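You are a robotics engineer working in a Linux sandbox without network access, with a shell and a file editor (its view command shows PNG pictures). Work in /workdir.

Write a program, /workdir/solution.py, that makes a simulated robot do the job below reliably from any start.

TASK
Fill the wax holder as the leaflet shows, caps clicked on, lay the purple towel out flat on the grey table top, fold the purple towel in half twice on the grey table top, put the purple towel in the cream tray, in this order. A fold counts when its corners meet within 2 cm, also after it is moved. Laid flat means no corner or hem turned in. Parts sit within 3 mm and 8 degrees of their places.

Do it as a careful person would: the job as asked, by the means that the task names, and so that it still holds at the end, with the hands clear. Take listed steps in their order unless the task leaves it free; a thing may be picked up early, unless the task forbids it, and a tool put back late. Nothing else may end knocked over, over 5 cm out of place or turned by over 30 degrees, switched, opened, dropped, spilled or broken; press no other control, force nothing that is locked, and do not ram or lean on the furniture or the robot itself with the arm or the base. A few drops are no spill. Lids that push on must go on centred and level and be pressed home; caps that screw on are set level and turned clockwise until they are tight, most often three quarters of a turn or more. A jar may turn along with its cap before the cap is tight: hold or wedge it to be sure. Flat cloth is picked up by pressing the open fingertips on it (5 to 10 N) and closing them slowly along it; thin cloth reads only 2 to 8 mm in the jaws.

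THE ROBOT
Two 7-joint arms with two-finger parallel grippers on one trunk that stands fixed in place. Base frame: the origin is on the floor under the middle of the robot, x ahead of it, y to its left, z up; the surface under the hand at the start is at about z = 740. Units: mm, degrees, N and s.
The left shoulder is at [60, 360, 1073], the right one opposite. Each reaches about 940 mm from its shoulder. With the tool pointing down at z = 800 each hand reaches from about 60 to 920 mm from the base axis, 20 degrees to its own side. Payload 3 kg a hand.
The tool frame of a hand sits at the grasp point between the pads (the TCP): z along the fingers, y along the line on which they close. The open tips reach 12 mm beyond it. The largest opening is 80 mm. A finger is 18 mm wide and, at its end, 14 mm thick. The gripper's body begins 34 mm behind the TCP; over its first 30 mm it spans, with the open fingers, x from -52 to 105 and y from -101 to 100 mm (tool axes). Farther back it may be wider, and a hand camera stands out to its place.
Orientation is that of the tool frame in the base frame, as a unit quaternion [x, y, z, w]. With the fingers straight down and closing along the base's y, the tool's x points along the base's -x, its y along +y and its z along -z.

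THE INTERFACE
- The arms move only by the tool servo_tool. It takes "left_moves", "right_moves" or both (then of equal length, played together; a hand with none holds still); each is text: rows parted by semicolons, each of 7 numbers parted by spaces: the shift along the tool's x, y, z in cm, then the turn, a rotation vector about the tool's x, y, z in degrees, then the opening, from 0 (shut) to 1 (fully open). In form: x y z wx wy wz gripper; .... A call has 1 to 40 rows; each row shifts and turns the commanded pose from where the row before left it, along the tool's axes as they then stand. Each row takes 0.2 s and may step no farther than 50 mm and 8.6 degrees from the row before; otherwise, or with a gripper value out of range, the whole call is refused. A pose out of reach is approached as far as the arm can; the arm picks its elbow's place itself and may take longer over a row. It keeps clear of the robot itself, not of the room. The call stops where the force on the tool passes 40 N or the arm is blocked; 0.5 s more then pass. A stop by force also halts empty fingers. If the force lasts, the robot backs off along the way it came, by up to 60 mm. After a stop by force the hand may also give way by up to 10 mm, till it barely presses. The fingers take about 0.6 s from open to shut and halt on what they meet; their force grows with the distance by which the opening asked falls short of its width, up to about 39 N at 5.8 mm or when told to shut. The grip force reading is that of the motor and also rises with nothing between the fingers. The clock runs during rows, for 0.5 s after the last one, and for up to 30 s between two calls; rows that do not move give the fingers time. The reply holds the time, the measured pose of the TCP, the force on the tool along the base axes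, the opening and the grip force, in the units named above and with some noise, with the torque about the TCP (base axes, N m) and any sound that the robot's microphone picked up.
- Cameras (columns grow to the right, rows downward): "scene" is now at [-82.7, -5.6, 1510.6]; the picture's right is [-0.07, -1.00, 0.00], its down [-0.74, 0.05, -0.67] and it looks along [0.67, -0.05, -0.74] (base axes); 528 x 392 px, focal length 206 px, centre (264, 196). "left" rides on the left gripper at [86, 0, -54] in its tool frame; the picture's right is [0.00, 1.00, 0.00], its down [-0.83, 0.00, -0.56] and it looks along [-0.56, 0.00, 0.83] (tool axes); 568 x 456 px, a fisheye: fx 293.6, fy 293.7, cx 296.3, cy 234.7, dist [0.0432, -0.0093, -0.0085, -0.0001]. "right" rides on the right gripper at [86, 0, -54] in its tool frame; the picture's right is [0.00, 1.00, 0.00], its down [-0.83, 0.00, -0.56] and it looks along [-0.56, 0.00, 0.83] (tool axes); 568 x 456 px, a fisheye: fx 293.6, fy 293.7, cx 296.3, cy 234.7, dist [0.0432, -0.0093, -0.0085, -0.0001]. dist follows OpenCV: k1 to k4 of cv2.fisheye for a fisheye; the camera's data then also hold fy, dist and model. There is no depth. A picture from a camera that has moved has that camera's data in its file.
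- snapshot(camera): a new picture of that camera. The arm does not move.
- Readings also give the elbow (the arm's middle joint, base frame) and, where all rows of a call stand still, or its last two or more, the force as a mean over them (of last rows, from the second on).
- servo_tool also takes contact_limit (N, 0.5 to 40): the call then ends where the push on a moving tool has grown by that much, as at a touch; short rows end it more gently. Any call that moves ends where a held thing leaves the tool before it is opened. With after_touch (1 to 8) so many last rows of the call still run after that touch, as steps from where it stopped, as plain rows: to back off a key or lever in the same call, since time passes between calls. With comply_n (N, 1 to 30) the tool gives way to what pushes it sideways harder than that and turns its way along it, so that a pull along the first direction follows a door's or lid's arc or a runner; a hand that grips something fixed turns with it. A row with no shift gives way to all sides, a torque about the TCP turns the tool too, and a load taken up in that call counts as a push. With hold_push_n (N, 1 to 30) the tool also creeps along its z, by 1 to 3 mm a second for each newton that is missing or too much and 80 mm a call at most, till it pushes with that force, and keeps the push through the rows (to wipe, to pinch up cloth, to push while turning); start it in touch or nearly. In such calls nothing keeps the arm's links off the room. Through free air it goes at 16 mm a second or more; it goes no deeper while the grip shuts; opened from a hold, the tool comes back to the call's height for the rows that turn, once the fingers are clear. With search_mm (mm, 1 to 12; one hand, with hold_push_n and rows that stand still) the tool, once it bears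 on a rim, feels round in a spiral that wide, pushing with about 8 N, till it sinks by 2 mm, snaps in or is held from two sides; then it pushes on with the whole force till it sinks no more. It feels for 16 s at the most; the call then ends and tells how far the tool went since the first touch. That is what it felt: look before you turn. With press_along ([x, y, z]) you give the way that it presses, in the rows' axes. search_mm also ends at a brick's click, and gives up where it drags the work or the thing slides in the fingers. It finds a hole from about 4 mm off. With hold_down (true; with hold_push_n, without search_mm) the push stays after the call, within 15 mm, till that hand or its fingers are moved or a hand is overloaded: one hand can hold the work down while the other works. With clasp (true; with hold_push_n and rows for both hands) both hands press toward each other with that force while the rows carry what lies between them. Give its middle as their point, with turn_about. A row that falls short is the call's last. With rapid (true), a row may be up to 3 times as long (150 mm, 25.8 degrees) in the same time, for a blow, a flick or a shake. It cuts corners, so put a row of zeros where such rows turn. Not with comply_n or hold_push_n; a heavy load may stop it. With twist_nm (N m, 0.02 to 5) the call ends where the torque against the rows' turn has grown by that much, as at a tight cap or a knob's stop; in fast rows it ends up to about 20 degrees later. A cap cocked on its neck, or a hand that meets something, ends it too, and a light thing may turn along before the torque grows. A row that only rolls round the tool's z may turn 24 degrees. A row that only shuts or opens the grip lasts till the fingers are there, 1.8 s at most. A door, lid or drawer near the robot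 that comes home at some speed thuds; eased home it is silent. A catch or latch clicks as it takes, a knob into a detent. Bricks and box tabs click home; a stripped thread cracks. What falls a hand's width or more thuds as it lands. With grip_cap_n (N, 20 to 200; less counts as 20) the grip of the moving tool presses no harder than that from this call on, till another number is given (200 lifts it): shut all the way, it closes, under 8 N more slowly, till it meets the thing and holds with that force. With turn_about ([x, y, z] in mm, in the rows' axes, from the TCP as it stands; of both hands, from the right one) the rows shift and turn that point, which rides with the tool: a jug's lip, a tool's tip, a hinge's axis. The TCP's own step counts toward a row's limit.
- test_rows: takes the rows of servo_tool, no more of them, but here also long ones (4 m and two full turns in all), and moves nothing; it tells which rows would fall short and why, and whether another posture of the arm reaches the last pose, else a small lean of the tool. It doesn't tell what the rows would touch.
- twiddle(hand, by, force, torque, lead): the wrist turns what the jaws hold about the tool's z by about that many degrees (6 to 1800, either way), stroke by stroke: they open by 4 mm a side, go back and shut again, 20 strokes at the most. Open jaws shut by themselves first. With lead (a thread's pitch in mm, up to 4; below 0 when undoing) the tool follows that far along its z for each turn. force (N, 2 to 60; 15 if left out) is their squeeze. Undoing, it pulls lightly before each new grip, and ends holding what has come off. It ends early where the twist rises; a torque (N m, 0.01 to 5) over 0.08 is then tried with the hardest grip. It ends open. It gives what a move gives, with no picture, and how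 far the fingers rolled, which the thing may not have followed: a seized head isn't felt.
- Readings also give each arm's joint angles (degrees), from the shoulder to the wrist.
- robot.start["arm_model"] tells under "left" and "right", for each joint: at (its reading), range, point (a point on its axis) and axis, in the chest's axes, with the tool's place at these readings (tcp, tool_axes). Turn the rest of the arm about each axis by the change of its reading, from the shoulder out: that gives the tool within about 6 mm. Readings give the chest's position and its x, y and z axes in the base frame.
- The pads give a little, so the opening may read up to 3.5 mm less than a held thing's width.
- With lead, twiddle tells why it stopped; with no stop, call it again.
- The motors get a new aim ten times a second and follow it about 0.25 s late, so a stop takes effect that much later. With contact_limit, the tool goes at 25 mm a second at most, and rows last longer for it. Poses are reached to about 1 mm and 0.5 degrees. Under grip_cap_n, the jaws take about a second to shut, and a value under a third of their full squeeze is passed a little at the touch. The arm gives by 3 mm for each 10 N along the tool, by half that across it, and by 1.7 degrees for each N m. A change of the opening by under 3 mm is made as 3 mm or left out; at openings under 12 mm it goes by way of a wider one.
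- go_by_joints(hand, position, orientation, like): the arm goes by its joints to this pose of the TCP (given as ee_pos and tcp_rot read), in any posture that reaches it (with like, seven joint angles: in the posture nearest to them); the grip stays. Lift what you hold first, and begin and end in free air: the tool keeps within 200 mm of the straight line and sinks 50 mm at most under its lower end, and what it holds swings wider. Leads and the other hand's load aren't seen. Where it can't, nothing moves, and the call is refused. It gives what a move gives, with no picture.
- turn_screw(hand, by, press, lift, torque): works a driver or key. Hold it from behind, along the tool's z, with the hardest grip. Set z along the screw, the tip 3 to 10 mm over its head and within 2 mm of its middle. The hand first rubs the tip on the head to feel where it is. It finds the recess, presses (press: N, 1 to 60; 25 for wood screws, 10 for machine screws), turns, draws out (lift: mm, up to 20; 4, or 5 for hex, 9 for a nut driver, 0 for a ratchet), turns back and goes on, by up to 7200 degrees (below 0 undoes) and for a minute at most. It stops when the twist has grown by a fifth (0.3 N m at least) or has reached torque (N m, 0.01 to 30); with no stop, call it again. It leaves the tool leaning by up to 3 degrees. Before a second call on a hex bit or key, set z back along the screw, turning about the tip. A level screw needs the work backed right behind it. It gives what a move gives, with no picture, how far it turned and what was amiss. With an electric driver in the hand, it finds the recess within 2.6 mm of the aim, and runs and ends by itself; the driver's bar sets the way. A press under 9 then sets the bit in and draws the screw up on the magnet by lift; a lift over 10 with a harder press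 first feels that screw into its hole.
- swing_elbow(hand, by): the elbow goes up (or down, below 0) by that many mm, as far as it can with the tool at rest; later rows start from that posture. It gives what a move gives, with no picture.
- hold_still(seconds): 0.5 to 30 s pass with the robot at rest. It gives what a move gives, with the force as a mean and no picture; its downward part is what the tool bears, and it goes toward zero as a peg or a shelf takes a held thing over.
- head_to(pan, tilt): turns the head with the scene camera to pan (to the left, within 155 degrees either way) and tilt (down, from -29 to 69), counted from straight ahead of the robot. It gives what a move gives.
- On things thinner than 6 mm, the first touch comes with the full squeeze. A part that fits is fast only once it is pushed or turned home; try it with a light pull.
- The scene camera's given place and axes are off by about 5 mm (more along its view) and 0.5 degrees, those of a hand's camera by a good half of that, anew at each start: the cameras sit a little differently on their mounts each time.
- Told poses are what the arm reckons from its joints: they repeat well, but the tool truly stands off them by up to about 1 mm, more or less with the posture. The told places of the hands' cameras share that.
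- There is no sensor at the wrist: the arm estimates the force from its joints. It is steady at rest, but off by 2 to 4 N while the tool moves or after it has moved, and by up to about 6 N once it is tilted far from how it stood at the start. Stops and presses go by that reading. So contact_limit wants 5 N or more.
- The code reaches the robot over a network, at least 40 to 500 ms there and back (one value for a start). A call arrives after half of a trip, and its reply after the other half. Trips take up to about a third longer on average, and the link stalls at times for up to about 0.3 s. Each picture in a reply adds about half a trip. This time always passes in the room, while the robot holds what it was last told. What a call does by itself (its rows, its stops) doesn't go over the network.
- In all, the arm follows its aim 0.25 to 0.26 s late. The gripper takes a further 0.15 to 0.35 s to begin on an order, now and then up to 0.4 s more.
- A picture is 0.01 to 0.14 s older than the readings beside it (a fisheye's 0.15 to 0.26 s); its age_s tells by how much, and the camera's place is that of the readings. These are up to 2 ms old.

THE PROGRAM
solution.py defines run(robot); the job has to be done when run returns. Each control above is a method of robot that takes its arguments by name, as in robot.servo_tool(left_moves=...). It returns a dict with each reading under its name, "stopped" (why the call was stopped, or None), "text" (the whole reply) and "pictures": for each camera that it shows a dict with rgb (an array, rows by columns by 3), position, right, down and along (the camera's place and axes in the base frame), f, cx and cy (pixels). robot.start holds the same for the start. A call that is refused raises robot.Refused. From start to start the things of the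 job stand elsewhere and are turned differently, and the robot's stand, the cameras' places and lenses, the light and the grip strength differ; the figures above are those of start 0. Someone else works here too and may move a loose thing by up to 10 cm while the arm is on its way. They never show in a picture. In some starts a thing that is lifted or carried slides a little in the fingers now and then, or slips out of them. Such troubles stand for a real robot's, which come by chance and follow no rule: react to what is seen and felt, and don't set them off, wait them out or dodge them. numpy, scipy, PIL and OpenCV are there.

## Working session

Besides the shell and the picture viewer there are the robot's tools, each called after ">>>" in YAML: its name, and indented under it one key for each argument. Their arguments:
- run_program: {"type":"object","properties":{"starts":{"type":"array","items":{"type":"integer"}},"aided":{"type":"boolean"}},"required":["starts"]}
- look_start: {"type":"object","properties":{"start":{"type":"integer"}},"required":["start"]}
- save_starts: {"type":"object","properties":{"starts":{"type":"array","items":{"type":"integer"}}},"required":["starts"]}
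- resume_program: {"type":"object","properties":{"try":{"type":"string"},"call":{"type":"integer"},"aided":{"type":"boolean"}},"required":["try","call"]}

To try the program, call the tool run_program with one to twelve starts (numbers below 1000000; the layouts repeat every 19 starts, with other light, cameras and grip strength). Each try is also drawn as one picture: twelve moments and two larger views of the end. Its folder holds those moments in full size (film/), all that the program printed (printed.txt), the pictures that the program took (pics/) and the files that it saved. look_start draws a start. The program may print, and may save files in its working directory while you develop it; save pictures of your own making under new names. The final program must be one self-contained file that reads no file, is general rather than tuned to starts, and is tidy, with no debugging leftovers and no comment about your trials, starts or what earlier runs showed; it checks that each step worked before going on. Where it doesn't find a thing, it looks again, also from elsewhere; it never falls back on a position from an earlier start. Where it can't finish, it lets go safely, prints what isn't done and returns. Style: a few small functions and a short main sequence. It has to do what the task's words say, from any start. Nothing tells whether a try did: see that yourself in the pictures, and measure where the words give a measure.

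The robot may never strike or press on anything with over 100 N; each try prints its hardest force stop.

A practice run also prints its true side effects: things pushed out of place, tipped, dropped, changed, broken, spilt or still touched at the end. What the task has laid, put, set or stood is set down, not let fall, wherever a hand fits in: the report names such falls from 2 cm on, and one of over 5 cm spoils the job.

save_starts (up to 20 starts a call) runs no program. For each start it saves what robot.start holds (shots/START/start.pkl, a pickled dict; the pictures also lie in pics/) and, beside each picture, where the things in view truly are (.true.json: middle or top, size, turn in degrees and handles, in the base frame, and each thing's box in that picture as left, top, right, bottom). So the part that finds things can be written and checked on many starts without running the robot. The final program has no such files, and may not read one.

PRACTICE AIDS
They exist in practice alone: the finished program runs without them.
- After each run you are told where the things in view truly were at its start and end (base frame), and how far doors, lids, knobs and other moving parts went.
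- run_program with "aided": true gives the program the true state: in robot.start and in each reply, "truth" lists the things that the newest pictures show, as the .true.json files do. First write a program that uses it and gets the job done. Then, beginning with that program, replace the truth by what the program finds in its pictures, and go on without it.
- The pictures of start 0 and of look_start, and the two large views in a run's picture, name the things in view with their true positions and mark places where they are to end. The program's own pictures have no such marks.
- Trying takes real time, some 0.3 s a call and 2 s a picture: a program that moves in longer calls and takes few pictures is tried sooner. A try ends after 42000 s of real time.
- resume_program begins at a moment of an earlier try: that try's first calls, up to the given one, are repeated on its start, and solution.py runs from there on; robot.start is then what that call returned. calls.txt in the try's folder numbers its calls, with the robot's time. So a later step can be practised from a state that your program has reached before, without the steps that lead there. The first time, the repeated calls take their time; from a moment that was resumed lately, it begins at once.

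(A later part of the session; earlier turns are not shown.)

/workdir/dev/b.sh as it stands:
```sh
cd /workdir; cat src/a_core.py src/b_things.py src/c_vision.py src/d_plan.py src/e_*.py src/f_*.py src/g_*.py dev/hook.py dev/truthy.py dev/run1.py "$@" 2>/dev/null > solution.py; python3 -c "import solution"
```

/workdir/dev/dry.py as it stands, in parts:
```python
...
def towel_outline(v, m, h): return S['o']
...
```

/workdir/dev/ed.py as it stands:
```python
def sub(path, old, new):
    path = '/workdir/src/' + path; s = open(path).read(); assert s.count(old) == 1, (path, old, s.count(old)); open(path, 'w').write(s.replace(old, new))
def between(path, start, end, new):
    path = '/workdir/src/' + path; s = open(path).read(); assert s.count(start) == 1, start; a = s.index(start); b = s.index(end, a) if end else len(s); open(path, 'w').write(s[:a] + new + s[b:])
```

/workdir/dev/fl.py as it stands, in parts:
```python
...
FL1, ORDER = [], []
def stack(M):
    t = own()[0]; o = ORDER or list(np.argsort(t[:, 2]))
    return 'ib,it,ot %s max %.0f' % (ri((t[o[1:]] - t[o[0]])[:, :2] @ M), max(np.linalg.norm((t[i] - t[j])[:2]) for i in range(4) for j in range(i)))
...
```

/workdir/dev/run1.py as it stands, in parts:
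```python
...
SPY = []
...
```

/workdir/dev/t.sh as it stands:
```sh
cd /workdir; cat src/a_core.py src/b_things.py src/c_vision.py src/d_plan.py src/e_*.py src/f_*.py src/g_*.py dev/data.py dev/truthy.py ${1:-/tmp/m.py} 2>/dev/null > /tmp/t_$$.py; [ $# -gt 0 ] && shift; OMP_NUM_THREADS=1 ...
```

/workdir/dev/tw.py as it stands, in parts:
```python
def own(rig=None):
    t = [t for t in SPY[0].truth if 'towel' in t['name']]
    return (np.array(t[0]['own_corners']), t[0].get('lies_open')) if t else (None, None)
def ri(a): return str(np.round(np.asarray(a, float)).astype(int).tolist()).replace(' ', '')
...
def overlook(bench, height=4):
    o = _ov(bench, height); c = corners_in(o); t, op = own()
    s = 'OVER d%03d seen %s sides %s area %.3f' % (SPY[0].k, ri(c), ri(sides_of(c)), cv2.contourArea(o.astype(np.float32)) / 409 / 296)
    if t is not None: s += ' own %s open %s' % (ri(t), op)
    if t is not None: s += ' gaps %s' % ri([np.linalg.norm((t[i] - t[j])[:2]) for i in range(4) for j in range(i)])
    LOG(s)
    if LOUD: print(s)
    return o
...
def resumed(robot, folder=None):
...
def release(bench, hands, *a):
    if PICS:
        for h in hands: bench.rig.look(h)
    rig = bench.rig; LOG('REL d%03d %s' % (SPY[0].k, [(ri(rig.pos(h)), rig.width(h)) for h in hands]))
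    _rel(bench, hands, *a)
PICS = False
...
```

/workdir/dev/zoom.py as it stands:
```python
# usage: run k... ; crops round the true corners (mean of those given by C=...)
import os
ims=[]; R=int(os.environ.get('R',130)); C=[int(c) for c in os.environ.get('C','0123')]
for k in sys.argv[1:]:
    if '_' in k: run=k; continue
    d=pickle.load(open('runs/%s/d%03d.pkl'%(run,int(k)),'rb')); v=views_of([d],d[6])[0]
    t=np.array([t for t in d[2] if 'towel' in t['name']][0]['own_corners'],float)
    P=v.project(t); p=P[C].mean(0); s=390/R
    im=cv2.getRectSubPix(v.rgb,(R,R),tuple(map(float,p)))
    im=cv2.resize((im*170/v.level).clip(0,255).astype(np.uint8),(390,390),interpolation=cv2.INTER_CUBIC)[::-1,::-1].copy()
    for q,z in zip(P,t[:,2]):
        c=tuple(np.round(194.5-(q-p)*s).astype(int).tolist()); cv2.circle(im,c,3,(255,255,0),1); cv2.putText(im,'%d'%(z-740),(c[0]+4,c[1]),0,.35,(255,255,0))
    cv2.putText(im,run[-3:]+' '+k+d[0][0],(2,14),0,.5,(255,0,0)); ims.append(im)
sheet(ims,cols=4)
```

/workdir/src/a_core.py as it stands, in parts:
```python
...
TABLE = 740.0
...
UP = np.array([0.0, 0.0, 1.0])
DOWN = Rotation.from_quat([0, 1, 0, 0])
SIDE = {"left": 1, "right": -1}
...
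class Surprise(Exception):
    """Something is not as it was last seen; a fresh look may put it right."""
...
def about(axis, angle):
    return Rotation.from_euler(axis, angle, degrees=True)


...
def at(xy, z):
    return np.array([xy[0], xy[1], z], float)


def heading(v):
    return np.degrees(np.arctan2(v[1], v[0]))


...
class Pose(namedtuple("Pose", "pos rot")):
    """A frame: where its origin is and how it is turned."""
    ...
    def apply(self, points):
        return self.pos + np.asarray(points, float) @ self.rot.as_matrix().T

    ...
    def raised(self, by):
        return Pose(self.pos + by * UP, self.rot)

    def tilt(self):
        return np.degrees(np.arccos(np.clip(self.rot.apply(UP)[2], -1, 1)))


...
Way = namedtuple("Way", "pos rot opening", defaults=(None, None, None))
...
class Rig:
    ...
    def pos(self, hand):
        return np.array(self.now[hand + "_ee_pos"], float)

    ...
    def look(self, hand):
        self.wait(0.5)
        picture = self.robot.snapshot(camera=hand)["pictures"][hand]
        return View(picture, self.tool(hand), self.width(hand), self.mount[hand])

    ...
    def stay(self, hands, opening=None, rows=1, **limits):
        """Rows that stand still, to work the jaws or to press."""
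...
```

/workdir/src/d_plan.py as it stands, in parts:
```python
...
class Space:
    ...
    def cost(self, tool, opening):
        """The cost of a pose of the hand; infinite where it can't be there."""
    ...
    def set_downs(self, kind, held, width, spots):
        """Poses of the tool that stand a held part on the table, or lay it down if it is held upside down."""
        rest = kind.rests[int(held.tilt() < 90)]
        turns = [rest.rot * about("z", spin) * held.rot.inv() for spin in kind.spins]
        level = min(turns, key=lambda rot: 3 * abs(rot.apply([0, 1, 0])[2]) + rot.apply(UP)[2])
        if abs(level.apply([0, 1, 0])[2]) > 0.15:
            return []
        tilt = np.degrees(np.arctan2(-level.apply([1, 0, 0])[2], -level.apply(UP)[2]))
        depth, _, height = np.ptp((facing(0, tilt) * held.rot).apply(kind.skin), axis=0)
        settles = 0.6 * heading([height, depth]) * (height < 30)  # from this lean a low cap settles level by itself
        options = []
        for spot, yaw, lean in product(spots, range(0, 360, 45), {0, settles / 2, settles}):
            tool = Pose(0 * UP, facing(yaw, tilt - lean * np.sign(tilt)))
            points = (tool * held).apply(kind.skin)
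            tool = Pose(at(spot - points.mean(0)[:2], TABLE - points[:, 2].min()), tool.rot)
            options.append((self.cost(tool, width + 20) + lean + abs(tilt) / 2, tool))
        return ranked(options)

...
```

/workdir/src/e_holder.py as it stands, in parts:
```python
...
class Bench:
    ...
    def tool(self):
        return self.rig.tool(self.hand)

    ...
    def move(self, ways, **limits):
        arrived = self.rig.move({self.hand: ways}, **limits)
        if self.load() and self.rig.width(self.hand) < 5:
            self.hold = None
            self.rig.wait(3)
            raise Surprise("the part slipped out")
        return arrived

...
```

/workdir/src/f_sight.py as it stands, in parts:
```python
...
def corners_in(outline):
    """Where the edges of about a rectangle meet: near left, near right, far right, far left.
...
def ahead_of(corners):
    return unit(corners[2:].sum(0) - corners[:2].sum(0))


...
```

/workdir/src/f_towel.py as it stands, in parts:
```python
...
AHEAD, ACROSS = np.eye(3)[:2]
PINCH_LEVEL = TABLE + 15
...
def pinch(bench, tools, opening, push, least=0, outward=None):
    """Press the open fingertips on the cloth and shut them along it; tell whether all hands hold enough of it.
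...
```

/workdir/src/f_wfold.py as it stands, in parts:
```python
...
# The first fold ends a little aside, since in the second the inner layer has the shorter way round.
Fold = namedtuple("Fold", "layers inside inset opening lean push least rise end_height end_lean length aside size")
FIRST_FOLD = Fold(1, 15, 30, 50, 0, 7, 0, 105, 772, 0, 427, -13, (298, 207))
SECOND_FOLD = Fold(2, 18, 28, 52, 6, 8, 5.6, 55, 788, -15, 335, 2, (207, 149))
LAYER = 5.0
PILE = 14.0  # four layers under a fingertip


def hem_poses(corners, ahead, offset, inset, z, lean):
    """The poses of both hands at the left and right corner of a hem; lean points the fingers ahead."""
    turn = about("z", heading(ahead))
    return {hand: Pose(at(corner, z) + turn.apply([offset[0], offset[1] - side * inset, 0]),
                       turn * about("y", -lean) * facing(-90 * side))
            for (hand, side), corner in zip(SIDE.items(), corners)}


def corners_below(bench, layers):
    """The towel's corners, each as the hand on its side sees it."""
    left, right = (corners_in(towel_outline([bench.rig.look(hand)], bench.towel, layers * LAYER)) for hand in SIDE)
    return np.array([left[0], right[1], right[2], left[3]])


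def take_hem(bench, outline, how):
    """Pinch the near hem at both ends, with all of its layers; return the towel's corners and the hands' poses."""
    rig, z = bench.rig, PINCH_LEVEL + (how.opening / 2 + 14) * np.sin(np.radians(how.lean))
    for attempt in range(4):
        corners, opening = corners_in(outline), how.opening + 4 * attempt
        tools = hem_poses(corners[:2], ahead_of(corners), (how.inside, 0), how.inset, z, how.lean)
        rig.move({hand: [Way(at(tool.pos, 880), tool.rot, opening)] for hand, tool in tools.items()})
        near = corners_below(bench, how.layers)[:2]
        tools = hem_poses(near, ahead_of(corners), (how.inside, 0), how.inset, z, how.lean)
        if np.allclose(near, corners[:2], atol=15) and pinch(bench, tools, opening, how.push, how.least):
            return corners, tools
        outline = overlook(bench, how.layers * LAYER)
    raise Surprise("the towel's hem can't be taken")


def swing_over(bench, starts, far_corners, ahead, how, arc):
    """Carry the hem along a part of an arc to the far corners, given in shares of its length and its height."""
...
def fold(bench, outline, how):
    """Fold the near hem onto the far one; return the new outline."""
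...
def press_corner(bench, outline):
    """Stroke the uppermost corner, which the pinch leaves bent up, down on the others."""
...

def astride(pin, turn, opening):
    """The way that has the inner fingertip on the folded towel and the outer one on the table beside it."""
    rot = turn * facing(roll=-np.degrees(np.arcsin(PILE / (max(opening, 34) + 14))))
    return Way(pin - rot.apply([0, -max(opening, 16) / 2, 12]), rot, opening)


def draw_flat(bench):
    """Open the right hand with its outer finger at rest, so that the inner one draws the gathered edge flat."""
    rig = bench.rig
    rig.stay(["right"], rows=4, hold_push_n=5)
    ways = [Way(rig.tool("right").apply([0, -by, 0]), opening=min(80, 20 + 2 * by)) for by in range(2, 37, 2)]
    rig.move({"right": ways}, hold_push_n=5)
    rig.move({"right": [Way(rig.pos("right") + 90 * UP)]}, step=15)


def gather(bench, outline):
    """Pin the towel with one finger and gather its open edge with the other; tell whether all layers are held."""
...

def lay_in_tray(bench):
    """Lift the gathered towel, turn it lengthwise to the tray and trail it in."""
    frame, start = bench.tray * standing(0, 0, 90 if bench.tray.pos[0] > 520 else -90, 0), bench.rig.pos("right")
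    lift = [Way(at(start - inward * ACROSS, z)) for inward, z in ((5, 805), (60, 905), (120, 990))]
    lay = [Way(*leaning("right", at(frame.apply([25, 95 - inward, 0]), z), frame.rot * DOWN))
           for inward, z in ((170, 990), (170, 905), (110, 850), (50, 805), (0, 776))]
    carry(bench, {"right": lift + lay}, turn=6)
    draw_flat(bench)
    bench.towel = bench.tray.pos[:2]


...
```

```bash
cd /workdir && cat dev/fl.py && cp -r src bak/src_080 && PYTHONPATH=dev python3 - <<'E'
from ed import *
sub('src/d_plan.py', '''        rest = kind.rests[int(held.tilt() < 90)]
''', '''        laid = held.tilt() < 90
        rest = kind.rests[int(laid)]
''')
sub('src/d_plan.py', '''            options.append((self.cost(tool, width + 20) + lean + abs(tilt) / 2, tool))
''', '''            from_other_end = Pose(at(2 * spot - tool.pos[:2], tool.pos[2]), about("z", 180) * tool.rot)
            regrip = 150 + min(200, self.cost(from_other_end, width + 20)) if laid else 0
            options.append((self.cost(tool, width + 20) + lean + abs(tilt) / 2 + regrip, tool))
''')
E
```

```text
FL = {}
_so = swing_over
def swing_over(bench, starts, far, ahead, how, shares):
    rig = bench.rig
    if shares[0][0] < 0.2: FL['start'] = {h: rig.pos(h) for h in SIDE}; FL['w'] = [rig.width(h) for h in SIDE]
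    else: FL['seen'] = far.copy(); FL['mid'] = own()[0]
    _so(bench, starts, far, ahead, how, shares)
    FL['end'] = {h: rig.pos(h) for h in SIDE}
_fold = fold
def fold(bench, outline, how):
    FL.clear(); FL['pre'] = own()[0]
    try: return _fold(bench, outline, how)
    finally:
        t = own()[0]
        if t is not None and FL.get('mid') is not None:
            pre, mid = FL['pre'], FL['mid']; s = 'F%d w%s' % (how.layers, FL['w'])
            if how.layers == 1:
                far = sorted(np.argsort(-pre[:, 0])[:2], key=lambda i: -pre[i, 1]); near = sorted(np.argsort(pre[:, 0])[:2], key=lambda i: -pre[i, 1])
                FL1[:] = near
                side = unit((mid[far[0]] - mid[far[1]])[:2]); M = np.array([[side[1], -side[0]], side]).T
                for k, h in enumerate(SIDE):
                    f = mid[far[k], :2]
                    s += ' | %s L%.0f seen%s end%s moved%s err%s' % (h[0], ((f - FL['start'][h][:2]) @ M)[0], ri((FL['seen'][k] - f) @ M), ri((FL['end'][h][:2] - f) @ M), ri((t[far[k], :2] - f) @ M), ri((t[near[k]] - t[far[k]])[:2] @ M))
            else:
                far = np.argsort(-pre[:, 0])[:2]; near = np.argsort(pre[:, 0])[:2]
                ob, ib = sorted(far, key=lambda i: pre[i, 2]); ot, it = sorted(near, key=lambda i: pre[i, 2]); ORDER[:] = [ob, ib, it, ot]
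                side = unit(FL['seen'][0] - FL['seen'][1]); M = np.array([[side[1], -side[0]], side]).T; f = mid[ob, :2]
                s += ' pre far%s near%s | L%.0f seen%s mid%s end%s moved%s | %s' % (ri((pre[ib] - pre[ob])[:2] @ M), ri((pre[it] - pre[ot])[:2] @ M), ((f - FL['start']['left'][:2]) @ M)[0], ri((FL['seen'][0] - f) @ M), ri((mid[ib, :2] - f) @ M), ri((FL['end']['left'][:2] - f) @ M), ri((t[ob, :2] - f) @ M), stack(M))
            print(s); LOG(s)
FL1, ORDER = [], []
def stack(M):
    t = own()[0]; o = ORDER or list(np.argsort(t[:, 2]))
    return 'ib,it,ot %s max %.0f' % (ri((t[o[1:]] - t[o[0]])[:, :2] @ M), max(np.linalg.norm((t[i] - t[j])[:2]) for i in range(4) for j in range(i)))
_pit = put_in_tray
def put_in_tray(bench, outline):
    try: return _pit(bench, outline)
    finally:
        if own()[0] is not None:
            s = 'TRAY ' + stack(TRAYM(bench)); print(s); LOG(s)
def TRAYM(bench):
    x = bench.tray.rot.apply([1, 0, 0])[:2] * (1 if bench.tray.pos[0] > 520 else -1); return np.array([[-x[1], x[0]], -x]).T

_sc = gather
def gather(bench, outline):
    r = _sc(bench, outline); bench.rig.look('right'); c = corners_in(outline); a = ahead_of(c)
    s = 'SCOOP %s w %.1f z %.1f %s' % (r, bench.rig.width('right'), bench.rig.pos('right')[2], '' if own()[0] is None else stack(np.array([a, [-a[1], a[0]]]).T)); print(s); LOG(s)
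    return r
_if = is_folded
def is_folded(outline, how):
    r = _if(outline, how); s = ' is_folded %s %s %.3f' % (r, ri(sides_of(corners_in(outline))), area_of(outline)); print(s); LOG(s); return rTraceback (most recent call last):
  File "<stdin>", line 2, in <module>
  File "/workdir/dev/ed.py", line 2, in sub
    path = '/workdir/src/' + path; s = open(path).read(); assert s.count(old) == 1, (path, old, s.count(old)); open(path, 'w').write(s.replace(old, new))
                                       ~~~~^^^^^^
FileNotFoundError: [Errno 2] No such file or directory: '/workdir/src/src/d_plan.py'
```

```bash
cd /workdir && PYTHONPATH=dev python3 - <<'E'
from ed import *
sub('d_plan.py', '''        rest = kind.rests[int(held.tilt() < 90)]
''', '''        laid = held.tilt() < 90
        rest = kind.rests[int(laid)]
''')
sub('d_plan.py', '''            options.append((self.cost(tool, width + 20) + lean + abs(tilt) / 2, tool))
''', '''            from_other_end = Pose(at(2 * spot - tool.pos[:2], tool.pos[2]), about("z", 180) * tool.rot)
            regrip = 150 + min(200, self.cost(from_other_end, width + 20)) if laid else 0
            options.append((self.cost(tool, width + 20) + lean + abs(tilt) / 2 + regrip, tool))
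''')
between('f_wfold.py', 'def take_hem(', 'def swing_over(', '''def astride(pin, inward, opening, layers):
    """The way that has the inner fingertip at a place on the folded towel and the outer one on the table beside it."""
    lean = Rotation.from_rotvec(np.arcsin(layers * PRESSED_LAYER / (max(opening, 34) + 14)) * np.cross(inward, UP))
    tip = at(pin.pos, pin.pos[2] + layers * PRESSED_LAYER)
    return Way(tip + lean.apply(12 * UP - max(opening, 16) / 2 * inward), lean * pin.rot, opening)


def scoop(rig, pins, inward, opening, layers):
    """Pin the towel with one finger and gather its edge with the other; tell whether all hands hold all layers."""
    def stances(openings, lift=0):
        return {hand: [astride(pin.raised(lift), inward, one, layers) for one in openings] for hand, pin in pins.items()}

    if not rig.move(stances([opening], 25)):
        raise Surprise("the towel's edge can't be reached")
    rig.move(stances([opening]), step=5, contact_limit=10)
    rig.stay(pins, rows=4, hold_push_n=9)
    pins = {hand: pins[hand].raised(rig.pos(hand)[2] - way.pos[2]) for hand, (way,) in stances([opening]).items()}
    rig.move(stances([*range(opening - 4, 19, -4), 0]), hold_push_n=9)
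    rig.stay(pins, 0)
    return min(map(rig.width, pins)) > 2.5 * layers


def take_hem(bench, outline, how):
    """Take the near hem at both ends, with all of its layers; return the towel's corners and the hands' poses."""
    rig = bench.rig
    for attempt in range(4):
        corners, opening = corners_in(outline), how.opening + 4 * attempt
        ahead = ahead_of(corners)
        rig.move({hand: [Way(*tool, opening)] for hand, tool in hem_poses(corners[:2], ahead, (15, 0), how.inset, 880, 0).items()})
        near = corners_below(bench, how.layers)[:2]
        tools = hem_poses(near, ahead, (how.inside, 0), how.inset, TABLE, 0)
        if np.allclose(near, corners[:2], atol=15):
            if how.layers == 1:
                if pinch(bench, {hand: Pose(at(tool.pos, PINCH_LEVEL), tool.rot) for hand, tool in tools.items()}, opening, 7):
                    return corners, tools
            elif scoop(rig, tools, at(ahead, 0), opening, how.layers):
                return corners, {hand: Pose(rig.pos(hand), tool.rot) for hand, tool in tools.items()}
            else:
                release(bench, list(SIDE), opening)
        outline = overlook(bench, how.layers * LAYER)
    raise Surprise("the towel's hem can't be taken")


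''')
sub('f_wfold.py', '''Fold = namedtuple("Fold", "layers inside inset opening lean push least rise end_height end_lean length aside size")
FIRST_FOLD = Fold(1, 15, 30, 50, 0, 7, 0, 105, 772, 0, 427, -13, (298, 207))
SECOND_FOLD = Fold(2, 18, 28, 52, 6, 8, 5.6, 55, 788, -15, 335, 2, (207, 149))
LAYER = 5.0
PILE = 14.0  # four layers under a fingertip
''', '''Fold = namedtuple("Fold", "layers inside inset opening rise end_height end_lean length aside size")
FIRST_FOLD = Fold(1, 15, 30, 50, 105, 772, 0, 427, -13, (298, 207))
SECOND_FOLD = Fold(2, 44, 28, 56, 55, 788, -15, 335, 2, (207, 149))
LAYER, PRESSED_LAYER = 5.0, 3.5
''')
between('f_wfold.py', 'def astride(pin, turn, opening):', 'def draw_flat(', '')
between('f_wfold.py', 'def gather(', 'def lay_in_tray(', '''def gather(bench, outline):
    """Take the folded towel by its open edge with the right hand; tell whether all layers are held."""
    rig, corners = bench.rig, corners_in(outline)
    turn = about("z", heading(ahead_of(corners)))
    rig.move({"right": [Way(at(corners[3], 895) + turn.apply([-48, -36, 0]), turn * DOWN, 80)]})
    corner = corners_in(towel_outline([rig.look("right")], bench.towel, 3 * LAYER))[3]
    if not np.allclose(corner, corners[3], atol=15):
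        return False
    if scoop(rig, {"right": Pose(at(corner, TABLE) + turn.apply([-48, -76, 0]), turn * DOWN)}, -turn.apply(ACROSS), 80, 4):
        return True
    rig.move({"right": [Way(rig.pos("right") + 8 * UP, turn * DOWN)]})
    draw_flat(bench)


''')
E
sed -n 1,20p dev/ed.py; sh dev/t.sh dev/dry.py
cat > dev/x12.py <<'E'
def zs(tag, bench):
    bench.rig.look('left'); t = own()[0]; print(tag, stack(np.eye(2)), 'z', ri(t[ORDER, 2] - 740), 'd%03d' % SPY[0].k)
def run(robot):
    global PICS; PICS = 2
    bench = resumed(robot); rig = bench.rig; bench.towel = (rig.pos('left') + rig.pos('right'))[:2] / 2
    how = SECOND_FOLD
    try: outline = fold(bench, overlook(bench, 10), how)
    except Surprise as e: print(repr(e)); return
    zs('after', bench)
    press_corner(bench, outline); zs('press', bench)
E
sh dev/b.sh dev/tw.py dev/fl.py dev/x12.py
```

```text
def sub(path, old, new):
    path = '/workdir/src/' + path; s = open(path).read(); assert s.count(old) == 1, (path, old, s.count(old)); open(path, 'w').write(s.replace(old, new))
def between(path, start, end, new):
    path = '/workdir/src/' + path; s = open(path).read(); assert s.count(start) == 1, start; a = s.index(start); b = s.index(end, a) if end else len(s); open(path, 'w').write(s[:a] + new + s[b:])
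looking again: the towel is not in the tray
looking again: the towel is not in the tray
looking again: the towel is not in the trayTraceback (most recent call last):
  File "/tmp/t_7443.py", line 1937, in <module>
    put_towel_away(b); leave(b); print('dry ok', b.rig.robot.n)
    ~~~~~~~~~~~~~~^^^
  File "/tmp/t_7443.py", line 1820, in put_towel_away
    raise Failed("the towel is not folded and in the tray")
Failed: the towel is not folded and in the tray
```

```bash
cd /workdir && PYTHONPATH=dev python3 - <<'E'
from ed import *
sub('f_wfold.py', '> 2.5 * layers', '> 2 + 1.8 * layers')
E
sh dev/t.sh dev/dry.py; sh dev/b.sh dev/tw.py dev/fl.py dev/x12.py
```

```text
dry ok 88
dry ok 88
```

>>> resume_program:
  try: "049_start171"
  call: 517
  aided: true

```text
start 171: the program ran to its end; ended at 1014 s after 52 calls; force stops 0; side effects: none; picture: runs/081_start171/film.png
truly, at the start (base frame, mm): wooden holder middle [481.0, 319.0, 757.0], turned -90.0 degrees; yellow wax cartridge middle [759.0, 122.0, 800.0], turned 152.0 degrees; pink wax cartridge middle [592.0, 348.0, 800.0], turned -95.0 degrees; green oil bottle middle [751.0, 357.0, 788.0], turned -103.0 degrees; blue talc shaker middle [667.0, 192.0, 780.0], turned 85.0 degrees; cartridge cap middle [614.0, 282.0, 753.0], turned -4.0 degrees; cartridge cap middle [600.0, 142.0, 753.0], turned -19.0 degrees; talc cap middle [625.0, 460.0, 748.0], turned -159.0 degrees; purple towel middle [575.0, -109.0, 766.0], its own corners [[517.0, -181.0, 743.0], [609.0, -105.0, 742.0], [653.0, 21.0, 756.0], [438.0, -98.0, 744.0]], 27% lying open; grey table top top [760.0, -50.0, 740.0], turned -90.0 degrees; cream tray inside top [565.0, -385.0, 744.0], turned -90.0 degrees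; cream tray middle [565.0, -385.0, 754.0], turned -90.0 degrees; waxing leaflet middle [933.0, 91.0, 873.0], turned -82.0 degrees
truly, at the end (base frame, mm): wooden holder middle [481.0, 319.0, 757.0], turned -90.0 degrees; yellow wax cartridge middle [514.0, 355.0, 806.0], turned 90.0 degrees; pink wax cartridge middle [514.0, 283.0, 806.0], turned -90.0 degrees; green oil bottle middle [454.0, 354.0, 794.0], turned -59.0 degrees; blue talc shaker middle [456.0, 282.0, 786.0], turned -179.0 degrees; cartridge cap middle [514.0, 355.0, 859.0], turned 90.0 degrees; cartridge cap middle [514.0, 283.0, 859.0], turned -90.0 degrees; talc cap middle [456.0, 282.0, 825.0], turned -33.0 degrees; purple towel middle [607.0, 6.0, 752.0], its own corners [[685.0, 107.0, 750.0], [668.0, 109.0, 756.0], [651.0, 101.0, 761.0], [676.0, 109.0, 743.0]], 27% lying open; grey table top top [760.0, -50.0, 740.0], turned -90.0 degrees; cream tray inside top [565.0, -385.0, 744.0], turned -90.0 degrees; waxing leaflet middle [933.0, 91.0, 873.0], turned -82.0 degrees; cream tray middle [565.0, -385.0, 754.0], turned -90.0 degrees
 is_folded True [208,149,204,158] 0.258
F2 w[7.0, 14.3] pre far[11,0] near[10,5] | L252 seen[10,3] mid[10,-2] end[-52,-28] moved[0,0] | ib,it,ot [[9,-2],[-7,0],[-27,-10]] max 37
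after ib,it,ot [[9,-2],[-7,0],[-27,-11]] max 37 z [3,10,16,21] d017
press ib,it,ot [[9,-2],[-8,0],[-25,-8]] max 35 z [3,10,16,21] d018
```

```bash
cd /workdir; grep -v "hold_still\|snapshot" runs/081_start171/log.txt | cut -c1-330; R=200 C=2 sh dev/t.sh dev/zoom.py 081_start171 3 5 7 9 11 13 15 17
```

```text
   # towel_place 0.1s [402.   -9.5]
1 servo_tool {} | l n2 [571.7,110.3,999.9] F[1.0,0.9,-1.2] w79.8/0.1 j[-9,14,40,114,-20,62,-49] | r n2 [571.8,-110.1,999.9] F[-0.4,-1.9,0.6] w79.8/0.1 j[-18,16,50,114,-24,63,-47] t955.7 []
   # look d001
   # look d002
   # OVER d002 seen [[421,94],[429,-106],[723,-82],[712,116]] sides [201,294,199,292] area 0.479 own [[708,116,752],[431,99,756],[421,94,747],[697,116,743]] open 0.5 gaps [278,288,11,11,267,277]
   #   hem [[421,94],[429,-106]] own [[708,116,752],[431,99,756],[421,94,747],[697,116,743]]
6 servo_tool {} | l n6 [438.2,68.0,879.6] F[1.7,2.2,1.0] w55.6/0.0 j[-6,10,43,142,-14,31,-38] | r n6 [441.9,-76.4,879.8] F[1.0,-0.8,0.6] w55.6/0.1 j[-20,13,55,142,-21,32,-43] t961.6 []
   # look d003
   # look d004
   #   hem [[418,94],[427,-113]] own [[708,116,752],[431,99,756],[421,94,747],[697,116,743]]
11 servo_tool {} | l n3 [434.8,66.6,781.4] F[2.8,1.7,0.6] w55.6/0.0 j[11,25,21,140,-46,17,-12] | r n3 [439.5,-84.0,781.1] F[0.5,-2.2,0.4] w55.6/0.1 j[0,27,29,140,-54,18,-17] t966.0 []
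12 servo_tool {'contact_limit': 10} | l n6 [436.0,67.8,756.8] F[1.9,1.2,1.8] w55.6/0.1 j[15,29,16,138,-51,14,-7] | r n6 [440.0,-84.7,756.9] F[-0.3,-0.7,2.1] w55.6/0.1 j[4,30,24,138,-60,16,-12] t967.9 []
13 servo_tool {'hold_push_n': 9} | l n4 [436.0,67.7,756.4] F[1.3,3.6,11.0] w55.4/0.2 j[15,29,16,138,-51,14,-7] | r n4 [440.0,-84.6,756.5] F[-0.2,-2.8,9.0] w55.6/0.1 j[4,31,24,138,-59,16,-13] t969.4 []
14 servo_tool {'hold_push_n': 9} | l n10 [455.6,68.4,758.5] F[0.9,2.0,12.2] w7.5/18.6 j[17,30,13,136,-54,13,-4] | r n10 [459.5,-82.1,756.8] F[-2.3,-2.3,7.7] w14.3/28.9 j[7,31,20,135,-65,15,-8] t972.3 []
15 servo_tool {} | l n1 [455.6,68.5,758.6] F[1.4,1.4,11.6] w7.5/18.3 j[17,30,13,136,-54,13,-4] | r n1 [459.4,-82.0,756.8] F[-1.7,-3.0,7.6] w14.3/28.5 j[7,31,20,135,-65,15,-8] t973.2 []
16 servo_tool {} | l n2 [424.4,66.9,770.9] F[4.2,0.2,-1.6] w7.0/16.5 j[6,28,27,139,-39,20,-19] | r n2 [428.8,-84.8,773.3] F[2.0,-0.9,0.2] w14.3/29.2 j[-5,29,34,140,-45,22,-26] t974.3 []
   # look d005
   # look d006
   #   hem [[596,107],[608,-91]] own [[685,107,752],[428,90,793],[423,85,771],[676,109,743]]
21 servo_tool {} | l n9 [532.2,77.0,828.0] F[-0.9,1.6,-0.6] w6.5/15.3 j[-8,32,37,120,-21,44,-42] | r n9 [539.1,-70.4,829.4] F[-0.4,-0.9,0.8] w14.3/28.8 j[-12,36,43,117,-28,47,-46] t980.0 []
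   # look d007
   # look d008
   # look d009
   # look d010
   #   hem [[623,107],[623,-106]] own [[686,107,752],[540,101,846],[530,95,828],[676,109,743]]
30 servo_tool {} | l n6 [624.5,80.0,787.3] F[-0.3,-2.6,-0.1] w6.5/15.3 j[-3,50,32,95,-21,57,-49] | r n6 [621.0,-75.6,787.8] F[0.7,3.2,-0.1] w14.3/28.8 j[-6,52,37,94,-28,60,-53] t988.0 []
   # look d011
   # look d012
   # look d013
   # look d014
   # REL d014 [('[624,80,788]', 6.5), ('[621,-76,788]', 14.3)]
39 servo_tool {} | l n10 [679.4,86.5,872.7] F[2.1,0.4,-0.8] w36.4/0.0 j[-2,49,33,81,-18,70,-53] | r n10 [675.5,-72.7,872.8] F[0.5,-1.8,-0.1] w36.4/0.0 j[-4,52,39,79,-25,74,-57] t996.8 []
40 servo_tool {} | l n6 [613.4,109.4,1000.1] F[3.9,1.5,-0.4] w80.1/0.1 j[-8,20,38,106,-24,64,-49] | r n6 [614.1,-109.6,999.9] F[0.0,-0.1,0.4] w79.6/0.1 j[-12,22,43,105,-26,66,-48] t999.2 []
   # look d015
   # look d016
   # OVER d016 seen [[526,103],[541,-104],[690,-95],[685,108]] sides [208,149,204,158] area 0.258 own [[685,107,750],[669,109,756],[649,98,761],[676,109,743]] open 0.28 gaps [16,37,23,9,7,29]
   #  is_folded True [208,149,204,158] 0.258
   # F2 w[7.0, 14.3] pre far[11,0] near[10,5] | L252 seen[10,3] mid[10,-2] end[-52,-28] moved[0,0] | ib,it,ot [[9,-2],[-7,0],[-27,-10]] max 37
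   # look d017
   #   hem [[685,108],[690,-95]] own [[685,107,750],[669,109,756],[649,98,761],[676,109,743]]
   #   hem [[685,108],[690,-95]] own [[685,107,750],[669,109,756],[649,98,761],[676,109,743]]
   #   hem [[685,108],[690,-95]] own [[685,107,750],[669,109,756],[649,98,761],[676,109,743]]
   #   hem [[685,108],[690,-95]] own [[685,107,750],[669,109,756],[649,98,761],[676,109,743]]
   #   hem [[685,108],[690,-95]] own [[685,107,750],[669,109,756],[649,98,761],[676,109,743]]
47 servo_tool {} | l n6 [620.1,88.7,809.9] F[2.9,0.8,-0.5] w0.0/23.4 j[-4,40,30,109,-31,40,-42] t1006.0 []
48 servo_tool {} | l n10 [665.0,91.8,766.4] F[2.9,0.6,0.8] w0.0/23.1 j[-2,50,28,97,-34,41,-43] t1008.7 []
49 servo_tool {'hold_push_n': 8} | l n4 [666.0,91.7,761.6] F[0.7,1.6,5.9] w0.0/22.7 j[-1,51,28,97,-34,40,-43] t1010.2 []
50 servo_tool {} | l n7 [664.5,92.2,856.4] F[1.8,-0.3,-1.4] w0.0/23.2 j[-5,40,33,100,-28,48,-46] t1012.4 []
   # look d018
```

View /workdir/dev/a.png

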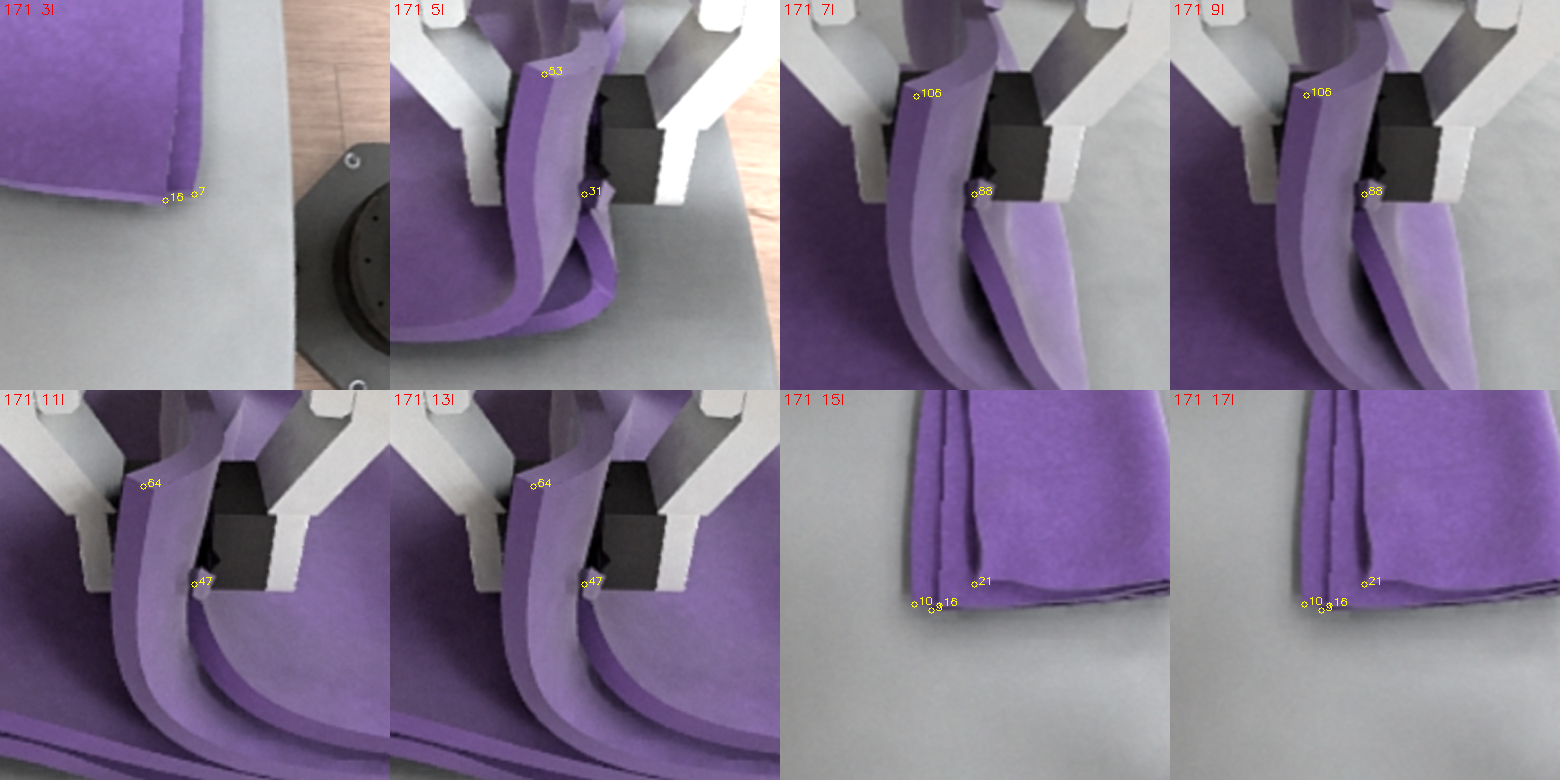

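```bash
cd /workdir && PYTHONPATH=dev python3 - <<'E'
from ed import *
sub('f_wfold.py', '788, -15, 335, 2,', '788, -15, 314, 4,')
E
sh dev/b.sh dev/tw.py dev/fl.py dev/x12.py
```

```text
(no output)
```

>>> resume_program:
  try: "049_start171"
  call: 517
  aided: true

```text
start 171: the program ran to its end; ended at 1014 s after 52 calls; force stops 0; side effects: none; picture: runs/082_start171/film.png
truly, at the start (base frame, mm): wooden holder middle [481.0, 319.0, 757.0], turned -90.0 degrees; yellow wax cartridge middle [759.0, 122.0, 800.0], turned 152.0 degrees; pink wax cartridge middle [592.0, 348.0, 800.0], turned -95.0 degrees; green oil bottle middle [751.0, 357.0, 788.0], turned -103.0 degrees; blue talc shaker middle [667.0, 192.0, 780.0], turned 85.0 degrees; cartridge cap middle [614.0, 282.0, 753.0], turned -4.0 degrees; cartridge cap middle [600.0, 142.0, 753.0], turned -19.0 degrees; talc cap middle [625.0, 460.0, 748.0], turned -159.0 degrees; purple towel middle [575.0, -109.0, 766.0], its own corners [[517.0, -181.0, 743.0], [609.0, -105.0, 742.0], [653.0, 21.0, 756.0], [438.0, -98.0, 744.0]], 27% lying open; grey table top top [760.0, -50.0, 740.0], turned -90.0 degrees; cream tray inside top [565.0, -385.0, 744.0], turned -90.0 degrees; cream tray middle [565.0, -385.0, 754.0], turned -90.0 degrees; waxing leaflet middle [933.0, 91.0, 873.0], turned -82.0 degrees
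truly, at the end (base frame, mm): wooden holder middle [481.0, 319.0, 757.0], turned -90.0 degrees; yellow wax cartridge middle [514.0, 355.0, 806.0], turned 90.0 degrees; pink wax cartridge middle [514.0, 283.0, 806.0], turned -90.0 degrees; green oil bottle middle [454.0, 354.0, 794.0], turned -59.0 degrees; blue talc shaker middle [456.0, 282.0, 786.0], turned -179.0 degrees; cartridge cap middle [514.0, 355.0, 859.0], turned 90.0 degrees; cartridge cap middle [514.0, 283.0, 859.0], turned -90.0 degrees; talc cap middle [456.0, 282.0, 825.0], turned -33.0 degrees; purple towel middle [615.0, 7.0, 752.0], its own corners [[683.0, 107.0, 748.0], [689.0, 111.0, 755.0], [680.0, 109.0, 764.0], [674.0, 108.0, 743.0]], 27% lying open; grey table top top [760.0, -50.0, 740.0], turned -90.0 degrees; cream tray inside top [565.0, -385.0, 744.0], turned -90.0 degrees; waxing leaflet middle [933.0, 91.0, 873.0], turned -82.0 degrees; cream tray middle [565.0, -385.0, 754.0], turned -90.0 degrees
 is_folded True [200,147,202,152] 0.250
F2 w[7.5, 12.0] pre far[11,0] near[10,5] | L248 seen[11,3] mid[10,-1] end[-34,-25] moved[1,1] | ib,it,ot [[9,-2],[15,2],[5,1]] max 15
after ib,it,ot [[9,-2],[15,2],[5,1]] max 15 z [3,8,15,27] d017
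press ib,it,ot [[9,-1],[15,3],[6,1]] max 15 z [3,8,15,24] d018
```

```bash
cd /workdir && awk '/== fold ok call 638/{f=1} f' runs/080_start234/log.txt | grep "servo_tool\|go_by" | head -32 | sed 's/servo_tool //; s/the force on the tool changed.*//' | cut -c1-400; cat dev/layouts.py | head -30
```

```text
639 {} | l n7 [480.4,330.1,999.2] F[0.8,-2.4,0.1] w79.8/0.0 j[-32,-20,39,147,3,50,-87] t1242.5 []
640 {} | r n17 [570.1,20.9,782.8] F[-1.4,-0.5,-1.3] w79.8/0.0 j[76,52,-43,103,49,46,7] t1246.6 []
641 {'contact_limit': 6} | r n5 [571.0,20.3,761.9] F[-1.1,0.2,1.0] w79.8/0.0 j[75,54,-41,102,50,44,6] t1248.2 []
642 {'hold_push_n': 4} | r n4 [571.1,20.3,760.3] F[-1.6,0.6,3.9] w79.8/0.0 j[75,54,-41,102,50,44,6] t1249.7 []
643 {'hold_push_n': 4} | r n29 [476.1,27.7,759.8] F[-0.9,1.6,3.4] w79.8/0.1 j[66,38,-21,120,28,27,-71] t1256.2 []
644 {} | r n9 [474.9,27.9,843.2] F[-0.2,1.2,-1.2] w79.8/0.0 j[71,27,-27,123,21,35,-66] t1258.8 []
645 {} | l n10 [475.6,137.3,1000.5] F[-0.4,0.5,1.0] w79.8/0.2 j[-27,-10,57,135,-1,55,-60] | r n10 [476.4,-83.5,999.3] F[0.6,2.1,1.1] w79.8/0.0 j[73,0,-37,129,-10,57,-48] t1261.7 []
650 {} | l n6 [338.2,85.1,880.0] F[0.8,0.9,2.7] w51.8/0.0 j[-17,-12,68,160,15,22,-47] | r n6 [351.8,-58.7,879.7] F[0.1,2.1,0.3] w51.8/0.0 j[75,-1,-30,156,-13,21,-39] t1266.5 []
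655 {} | l n4 [334.9,90.5,788.2] F[1.4,1.2,4.2] w51.8/0.1 j[-97,-17,152,158,31,5,-59] | r n4 [349.5,-61.7,788.5] F[-0.1,1.0,-0.4] w51.8/0.1 j[70,18,-19,154,13,5,-57] t1271.5 []
656 {'contact_limit': 10} | l n6 [335.6,90.4,768.9] F[-0.4,0.8,3.0] w51.8/0.0 j[-109,-20,163,157,27,2,-56] | r n6 [349.3,-61.0,764.6] F[0.0,1.4,0.5] w51.8/0.1 j[64,22,-13,153,15,2,-58] t1273.1 ['left hand out of reach, approached as far as the arm can: row 5 (row 5: the arm would meet the other arm; short by 4.0 mm and 0.0 degrees)']
657 {'hold_push_n': 8} | l n4 [336.4,90.7,765.6] F[-0.1,0.0,2.6] w51.8/0.1 j[-111,-21,164,156,28,1,-57] | r n4 [350.5,-60.6,756.5] F[-2.9,-1.5,7.1] w51.8/0.4 j[62,24,-11,152,15,1,-58] t1274.6 []
658 {'hold_push_n': 8} | l n1 [335.2,94.5,760.3] F[1.1,-1.7,2.5] w1.5/0.3 j[-110,-22,165,156,36,1,-64] | r n1 [352.9,-65.6,757.4] F[-1.7,1.9,5.1] w7.0/23.2 j[63,24,-12,152,15,0,-58] t1276.9 ['the left forearm leant on something, up to 42 N', 'hardest press of base, trunk or arm so far: 40 N', 'stopped in row 1 (left hand): the arm was blocked (forearm on the other arm); the commanded pose is now t
659 {} | l n3 [335.0,94.2,760.8] F[0.9,-1.0,1.5] w1.5/0.1 j[-109,-22,165,156,36,1,-64] | r n3 [352.7,-65.7,758.0] F[-0.7,1.7,2.4] w7.0/22.7 j[63,24,-12,152,14,1,-58] t1277.7 ['the left forearm leant on something, up to 16 N', 'hardest press of base, trunk or arm so far: 40 N', 'stopped in row 1 (left hand): the arm was blocked (forearm on the other arm); the commanded pose is now the measured one'
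660 {} | l n1 [335.0,94.3,760.8] F[1.0,-1.4,1.5] w1.5/0.1 j[-109,-22,165,156,36,1,-64] | r n1 [352.7,-65.6,758.1] F[-0.8,1.7,2.2] w7.0/23.2 j[63,23,-12,152,14,1,-58] t1278.6 ['hardest press of base, trunk or arm so far: 40 N']
661 {} | l n9 [335.1,95.1,844.9] F[1.4,-0.7,-1.1] w52.2/0.0 j[-62,-3,107,161,-6,14,-33] | r n9 [352.4,-65.6,842.3] F[-0.3,0.4,-2.6] w52.2/0.0 j[81,6,-34,156,-3,14,-46] t1282.0 ['the left forearm leant on something, up to 10 N', 'hardest press of base, trunk or arm so far: 40 N']
662 {} | l n9 [471.6,133.3,1000.7] F[0.7,0.3,-0.3] w80.0/0.1 j[-69,23,104,133,-34,64,-34] | r n9 [471.7,-86.0,1000.3] F[0.6,0.4,-1.2] w80.0/0.1 j[79,-1,-43,130,-10,58,-48] t1285.0 ['hardest press of base, trunk or arm so far: 40 N']
663 {} | l n18 [481.5,519.9,1059.8] F[-0.3,-0.3,-0.1] w80.0/0.1 j[-128,41,116,135,-39,70,9] t1289.3 ['hardest press of base, trunk or arm so far: 40 N']
664 go_by_joints {'hand': 'left', 'position': [481.5, 519.9, 1059.8], 'like': [0, 0, 0, 130, 0, 55, 0], 'orientation': [0.002999985000112499, 0.9999950000374997, 0.0, 0.0009999950000374998]} t1294.0 ['hardest press of base, trunk or arm so far: 40 N']
665 {} | l n14 [470.3,135.1,1001.0] F[-1.0,-0.5,0.2] w80.0/0.1 j[19,-6,12,136,-9,56,-54] | r n14 [471.7,-86.1,1000.3] F[-0.4,-0.3,0.0] w80.0/0.0 j[79,-1,-43,130,-11,58,-48] t1298.2 ['hardest press of base, trunk or arm so far: 40 N']
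670 {} | l n6 [340.8,80.2,880.6] F[0.3,-0.6,1.4] w56.0/0.1 j[25,-5,21,159,-8,22,-32] | r n6 [350.0,-61.9,879.8] F[0.7,0.1,0.0] w56.0/0.1 j[81,-2,-36,156,-13,22,-38] t1303.7 ['hardest press of base, trunk or arm so far: 40 N']
675 {} | l n4 [335.6,85.8,788.2] F[-0.4,-1.1,1.8] w56.0/0.1 j[29,15,8,155,-47,9,-1] | r n4 [349.9,-66.0,789.4] F[0.9,0.7,-0.8] w56.0/0.0 j[72,17,-20,154,15,5,-58] t1308.2 ['hardest press of base, trunk or arm so far: 40 N']
676 {'contact_limit': 10} | l n7 [337.1,86.2,760.2] F[-0.7,-0.4,3.3] w56.0/0.0 j[36,21,0,152,-57,4,8] | r n7 [348.7,-67.4,759.1] F[0.1,0.6,1.1] w56.0/0.2 j[64,23,-12,153,18,0,-60] t1310.2 ['hardest press of base, trunk or arm so far: 40 N']
677 {'hold_push_n': 8} | l n4 [336.8,86.2,757.1] F[-0.5,0.6,5.1] w56.0/0.4 j[37,22,-1,151,-58,4,9] | r n4 [348.6,-67.0,756.6] F[-0.2,-0.7,7.0] w56.0/0.0 j[63,24,-11,153,18,0,-60] t1311.7 ['hardest press of base, trunk or arm so far: 40 N']
678 {'hold_push_n': 8} | l n1 [337.0,85.8,757.3] F[0.0,1.1,8.6] w7.8/12.2 j[38,22,-2,151,-59,4,10] | r n1 [350.6,-66.4,757.2] F[1.3,1.9,7.2] w11.8/27.7 j[62,24,-11,153,18,-1,-60] t1314.3 ['hardest press of base, trunk or arm so far: 40 N']
679 {} | l n3 [337.0,86.6,778.6] F[0.1,-0.4,-0.2] w7.8/11.7 j[32,17,4,154,-52,7,3] | r n3 [347.8,-68.1,777.8] F[-0.7,2.3,-1.7] w9.5/21.8 j[67,19,-15,154,16,3,-59] t1315.5 ['hardest press of base, trunk or arm so far: 40 N']
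680 {} | l n1 [336.8,86.2,778.6] F[0.2,-0.2,-0.1] w7.8/11.9 j[32,17,4,154,-52,7,3] | r n1 [347.7,-68.1,777.8] F[-0.8,2.2,-1.8] w9.5/20.9 j[67,19,-15,154,16,3,-59] t1316.4 ['hardest press of base, trunk or arm so far: 40 N']
681 {} | l n2 [306.0,82.9,776.3] F[0.4,-0.3,0.4] w7.5/11.7 j[36,16,3,156,-55,6,9] | r n2 [319.4,-70.1,776.4] F[1.2,1.9,-0.9] w9.5/21.4 j[72,18,-17,158,16,1,-55] t1317.4 ['hardest press of base, trunk or arm so far: 40 N']
682 {} | l n9 [436.3,93.0,830.6] F[-1.3,-1.3,1.7] w7.5/12.0 j[-2,17,34,141,-11,30,-44] | r n9 [431.8,-54.1,830.2] F[-1.6,1.8,-1.7] w9.2/20.4 j[62,18,-22,136,19,34,-72] t1320.4 ['hardest press of base, trunk or arm so far: 40 N']
687 {} | l n6 [519.3,85.2,788.6] F[-2.0,-3.6,2.5] w7.5/10.6 j[-13,41,42,118,-27,46,-40] | r n6 [490.5,-67.0,788.4] F[-0.8,2.7,-0.2] w9.2/20.5 j[52,31,-19,121,25,45,-81] t1325.2 ['hardest press of base, trunk or arm so far: 40 N']
688 {} | l n10 [574.1,91.9,874.1] F[-0.7,0.6,0.9] w35.5/0.1 j[-22,42,53,109,-28,61,-41] | r n10 [544.4,-62.2,872.5] F[-1.6,1.2,-2.2] w36.2/0.0 j[50,28,-21,111,19,58,-78] t1328.0 ['hardest press of base, trunk or arm so far: 40 N']
689 {} | l n6 [497.8,117.5,999.3] F[-0.6,-0.1,-0.1] w79.8/0.0 j[-48,-2,80,129,-8,56,-54] | r n6 [499.6,-102.3,1000.6] F[-0.2,0.0,0.0] w79.8/0.0 j[58,1,-25,127,-9,58,-52] t1330.3 ['hardest press of base, trunk or arm so far: 40 N']
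690 {} | l n18 [479.5,520.0,1062.0] F[0.8,-0.8,0.2] w79.8/0.0 j[-66,-22,42,137,17,60,-34] t1334.6 ['hardest press of base, trunk or arm so far: 40 N']
import json,glob,numpy as np
for s in range(19):
    T={}
    for c in ('scene','left','right'):
        for t in json.load(open(f'shots/{s}/pics/000_{c}.true.json'))['things']:
            k=t['name']
            if k=='cartridge cap': k+=str(t['centre'][:2])
            T[k]=t
    tb=T['grey table top']['top']; h=T.get('wooden holder'); l=T.get('waxing leaflet'); w=T['purple towel']
    f=lambda t: '(%d,%d,%d)'%(t['centre'][0],t['centre'][1],t['yaw']) if t else None
    print(s,'front',tb[0]-365,'ty',tb[1],'tyaw',T['grey table top']['yaw'],'tray',f(T.get('cream tray')),'hold',f(h),'leaf',f(l),'tw',w['own_corners'][2][:2],w['own_corners'][3][:2])
    print('    ',' '.join(k[:6]+f(t) for k,t in T.items() if 'cartridge' in k or 'bottle' in k or 'talc' in k))
```

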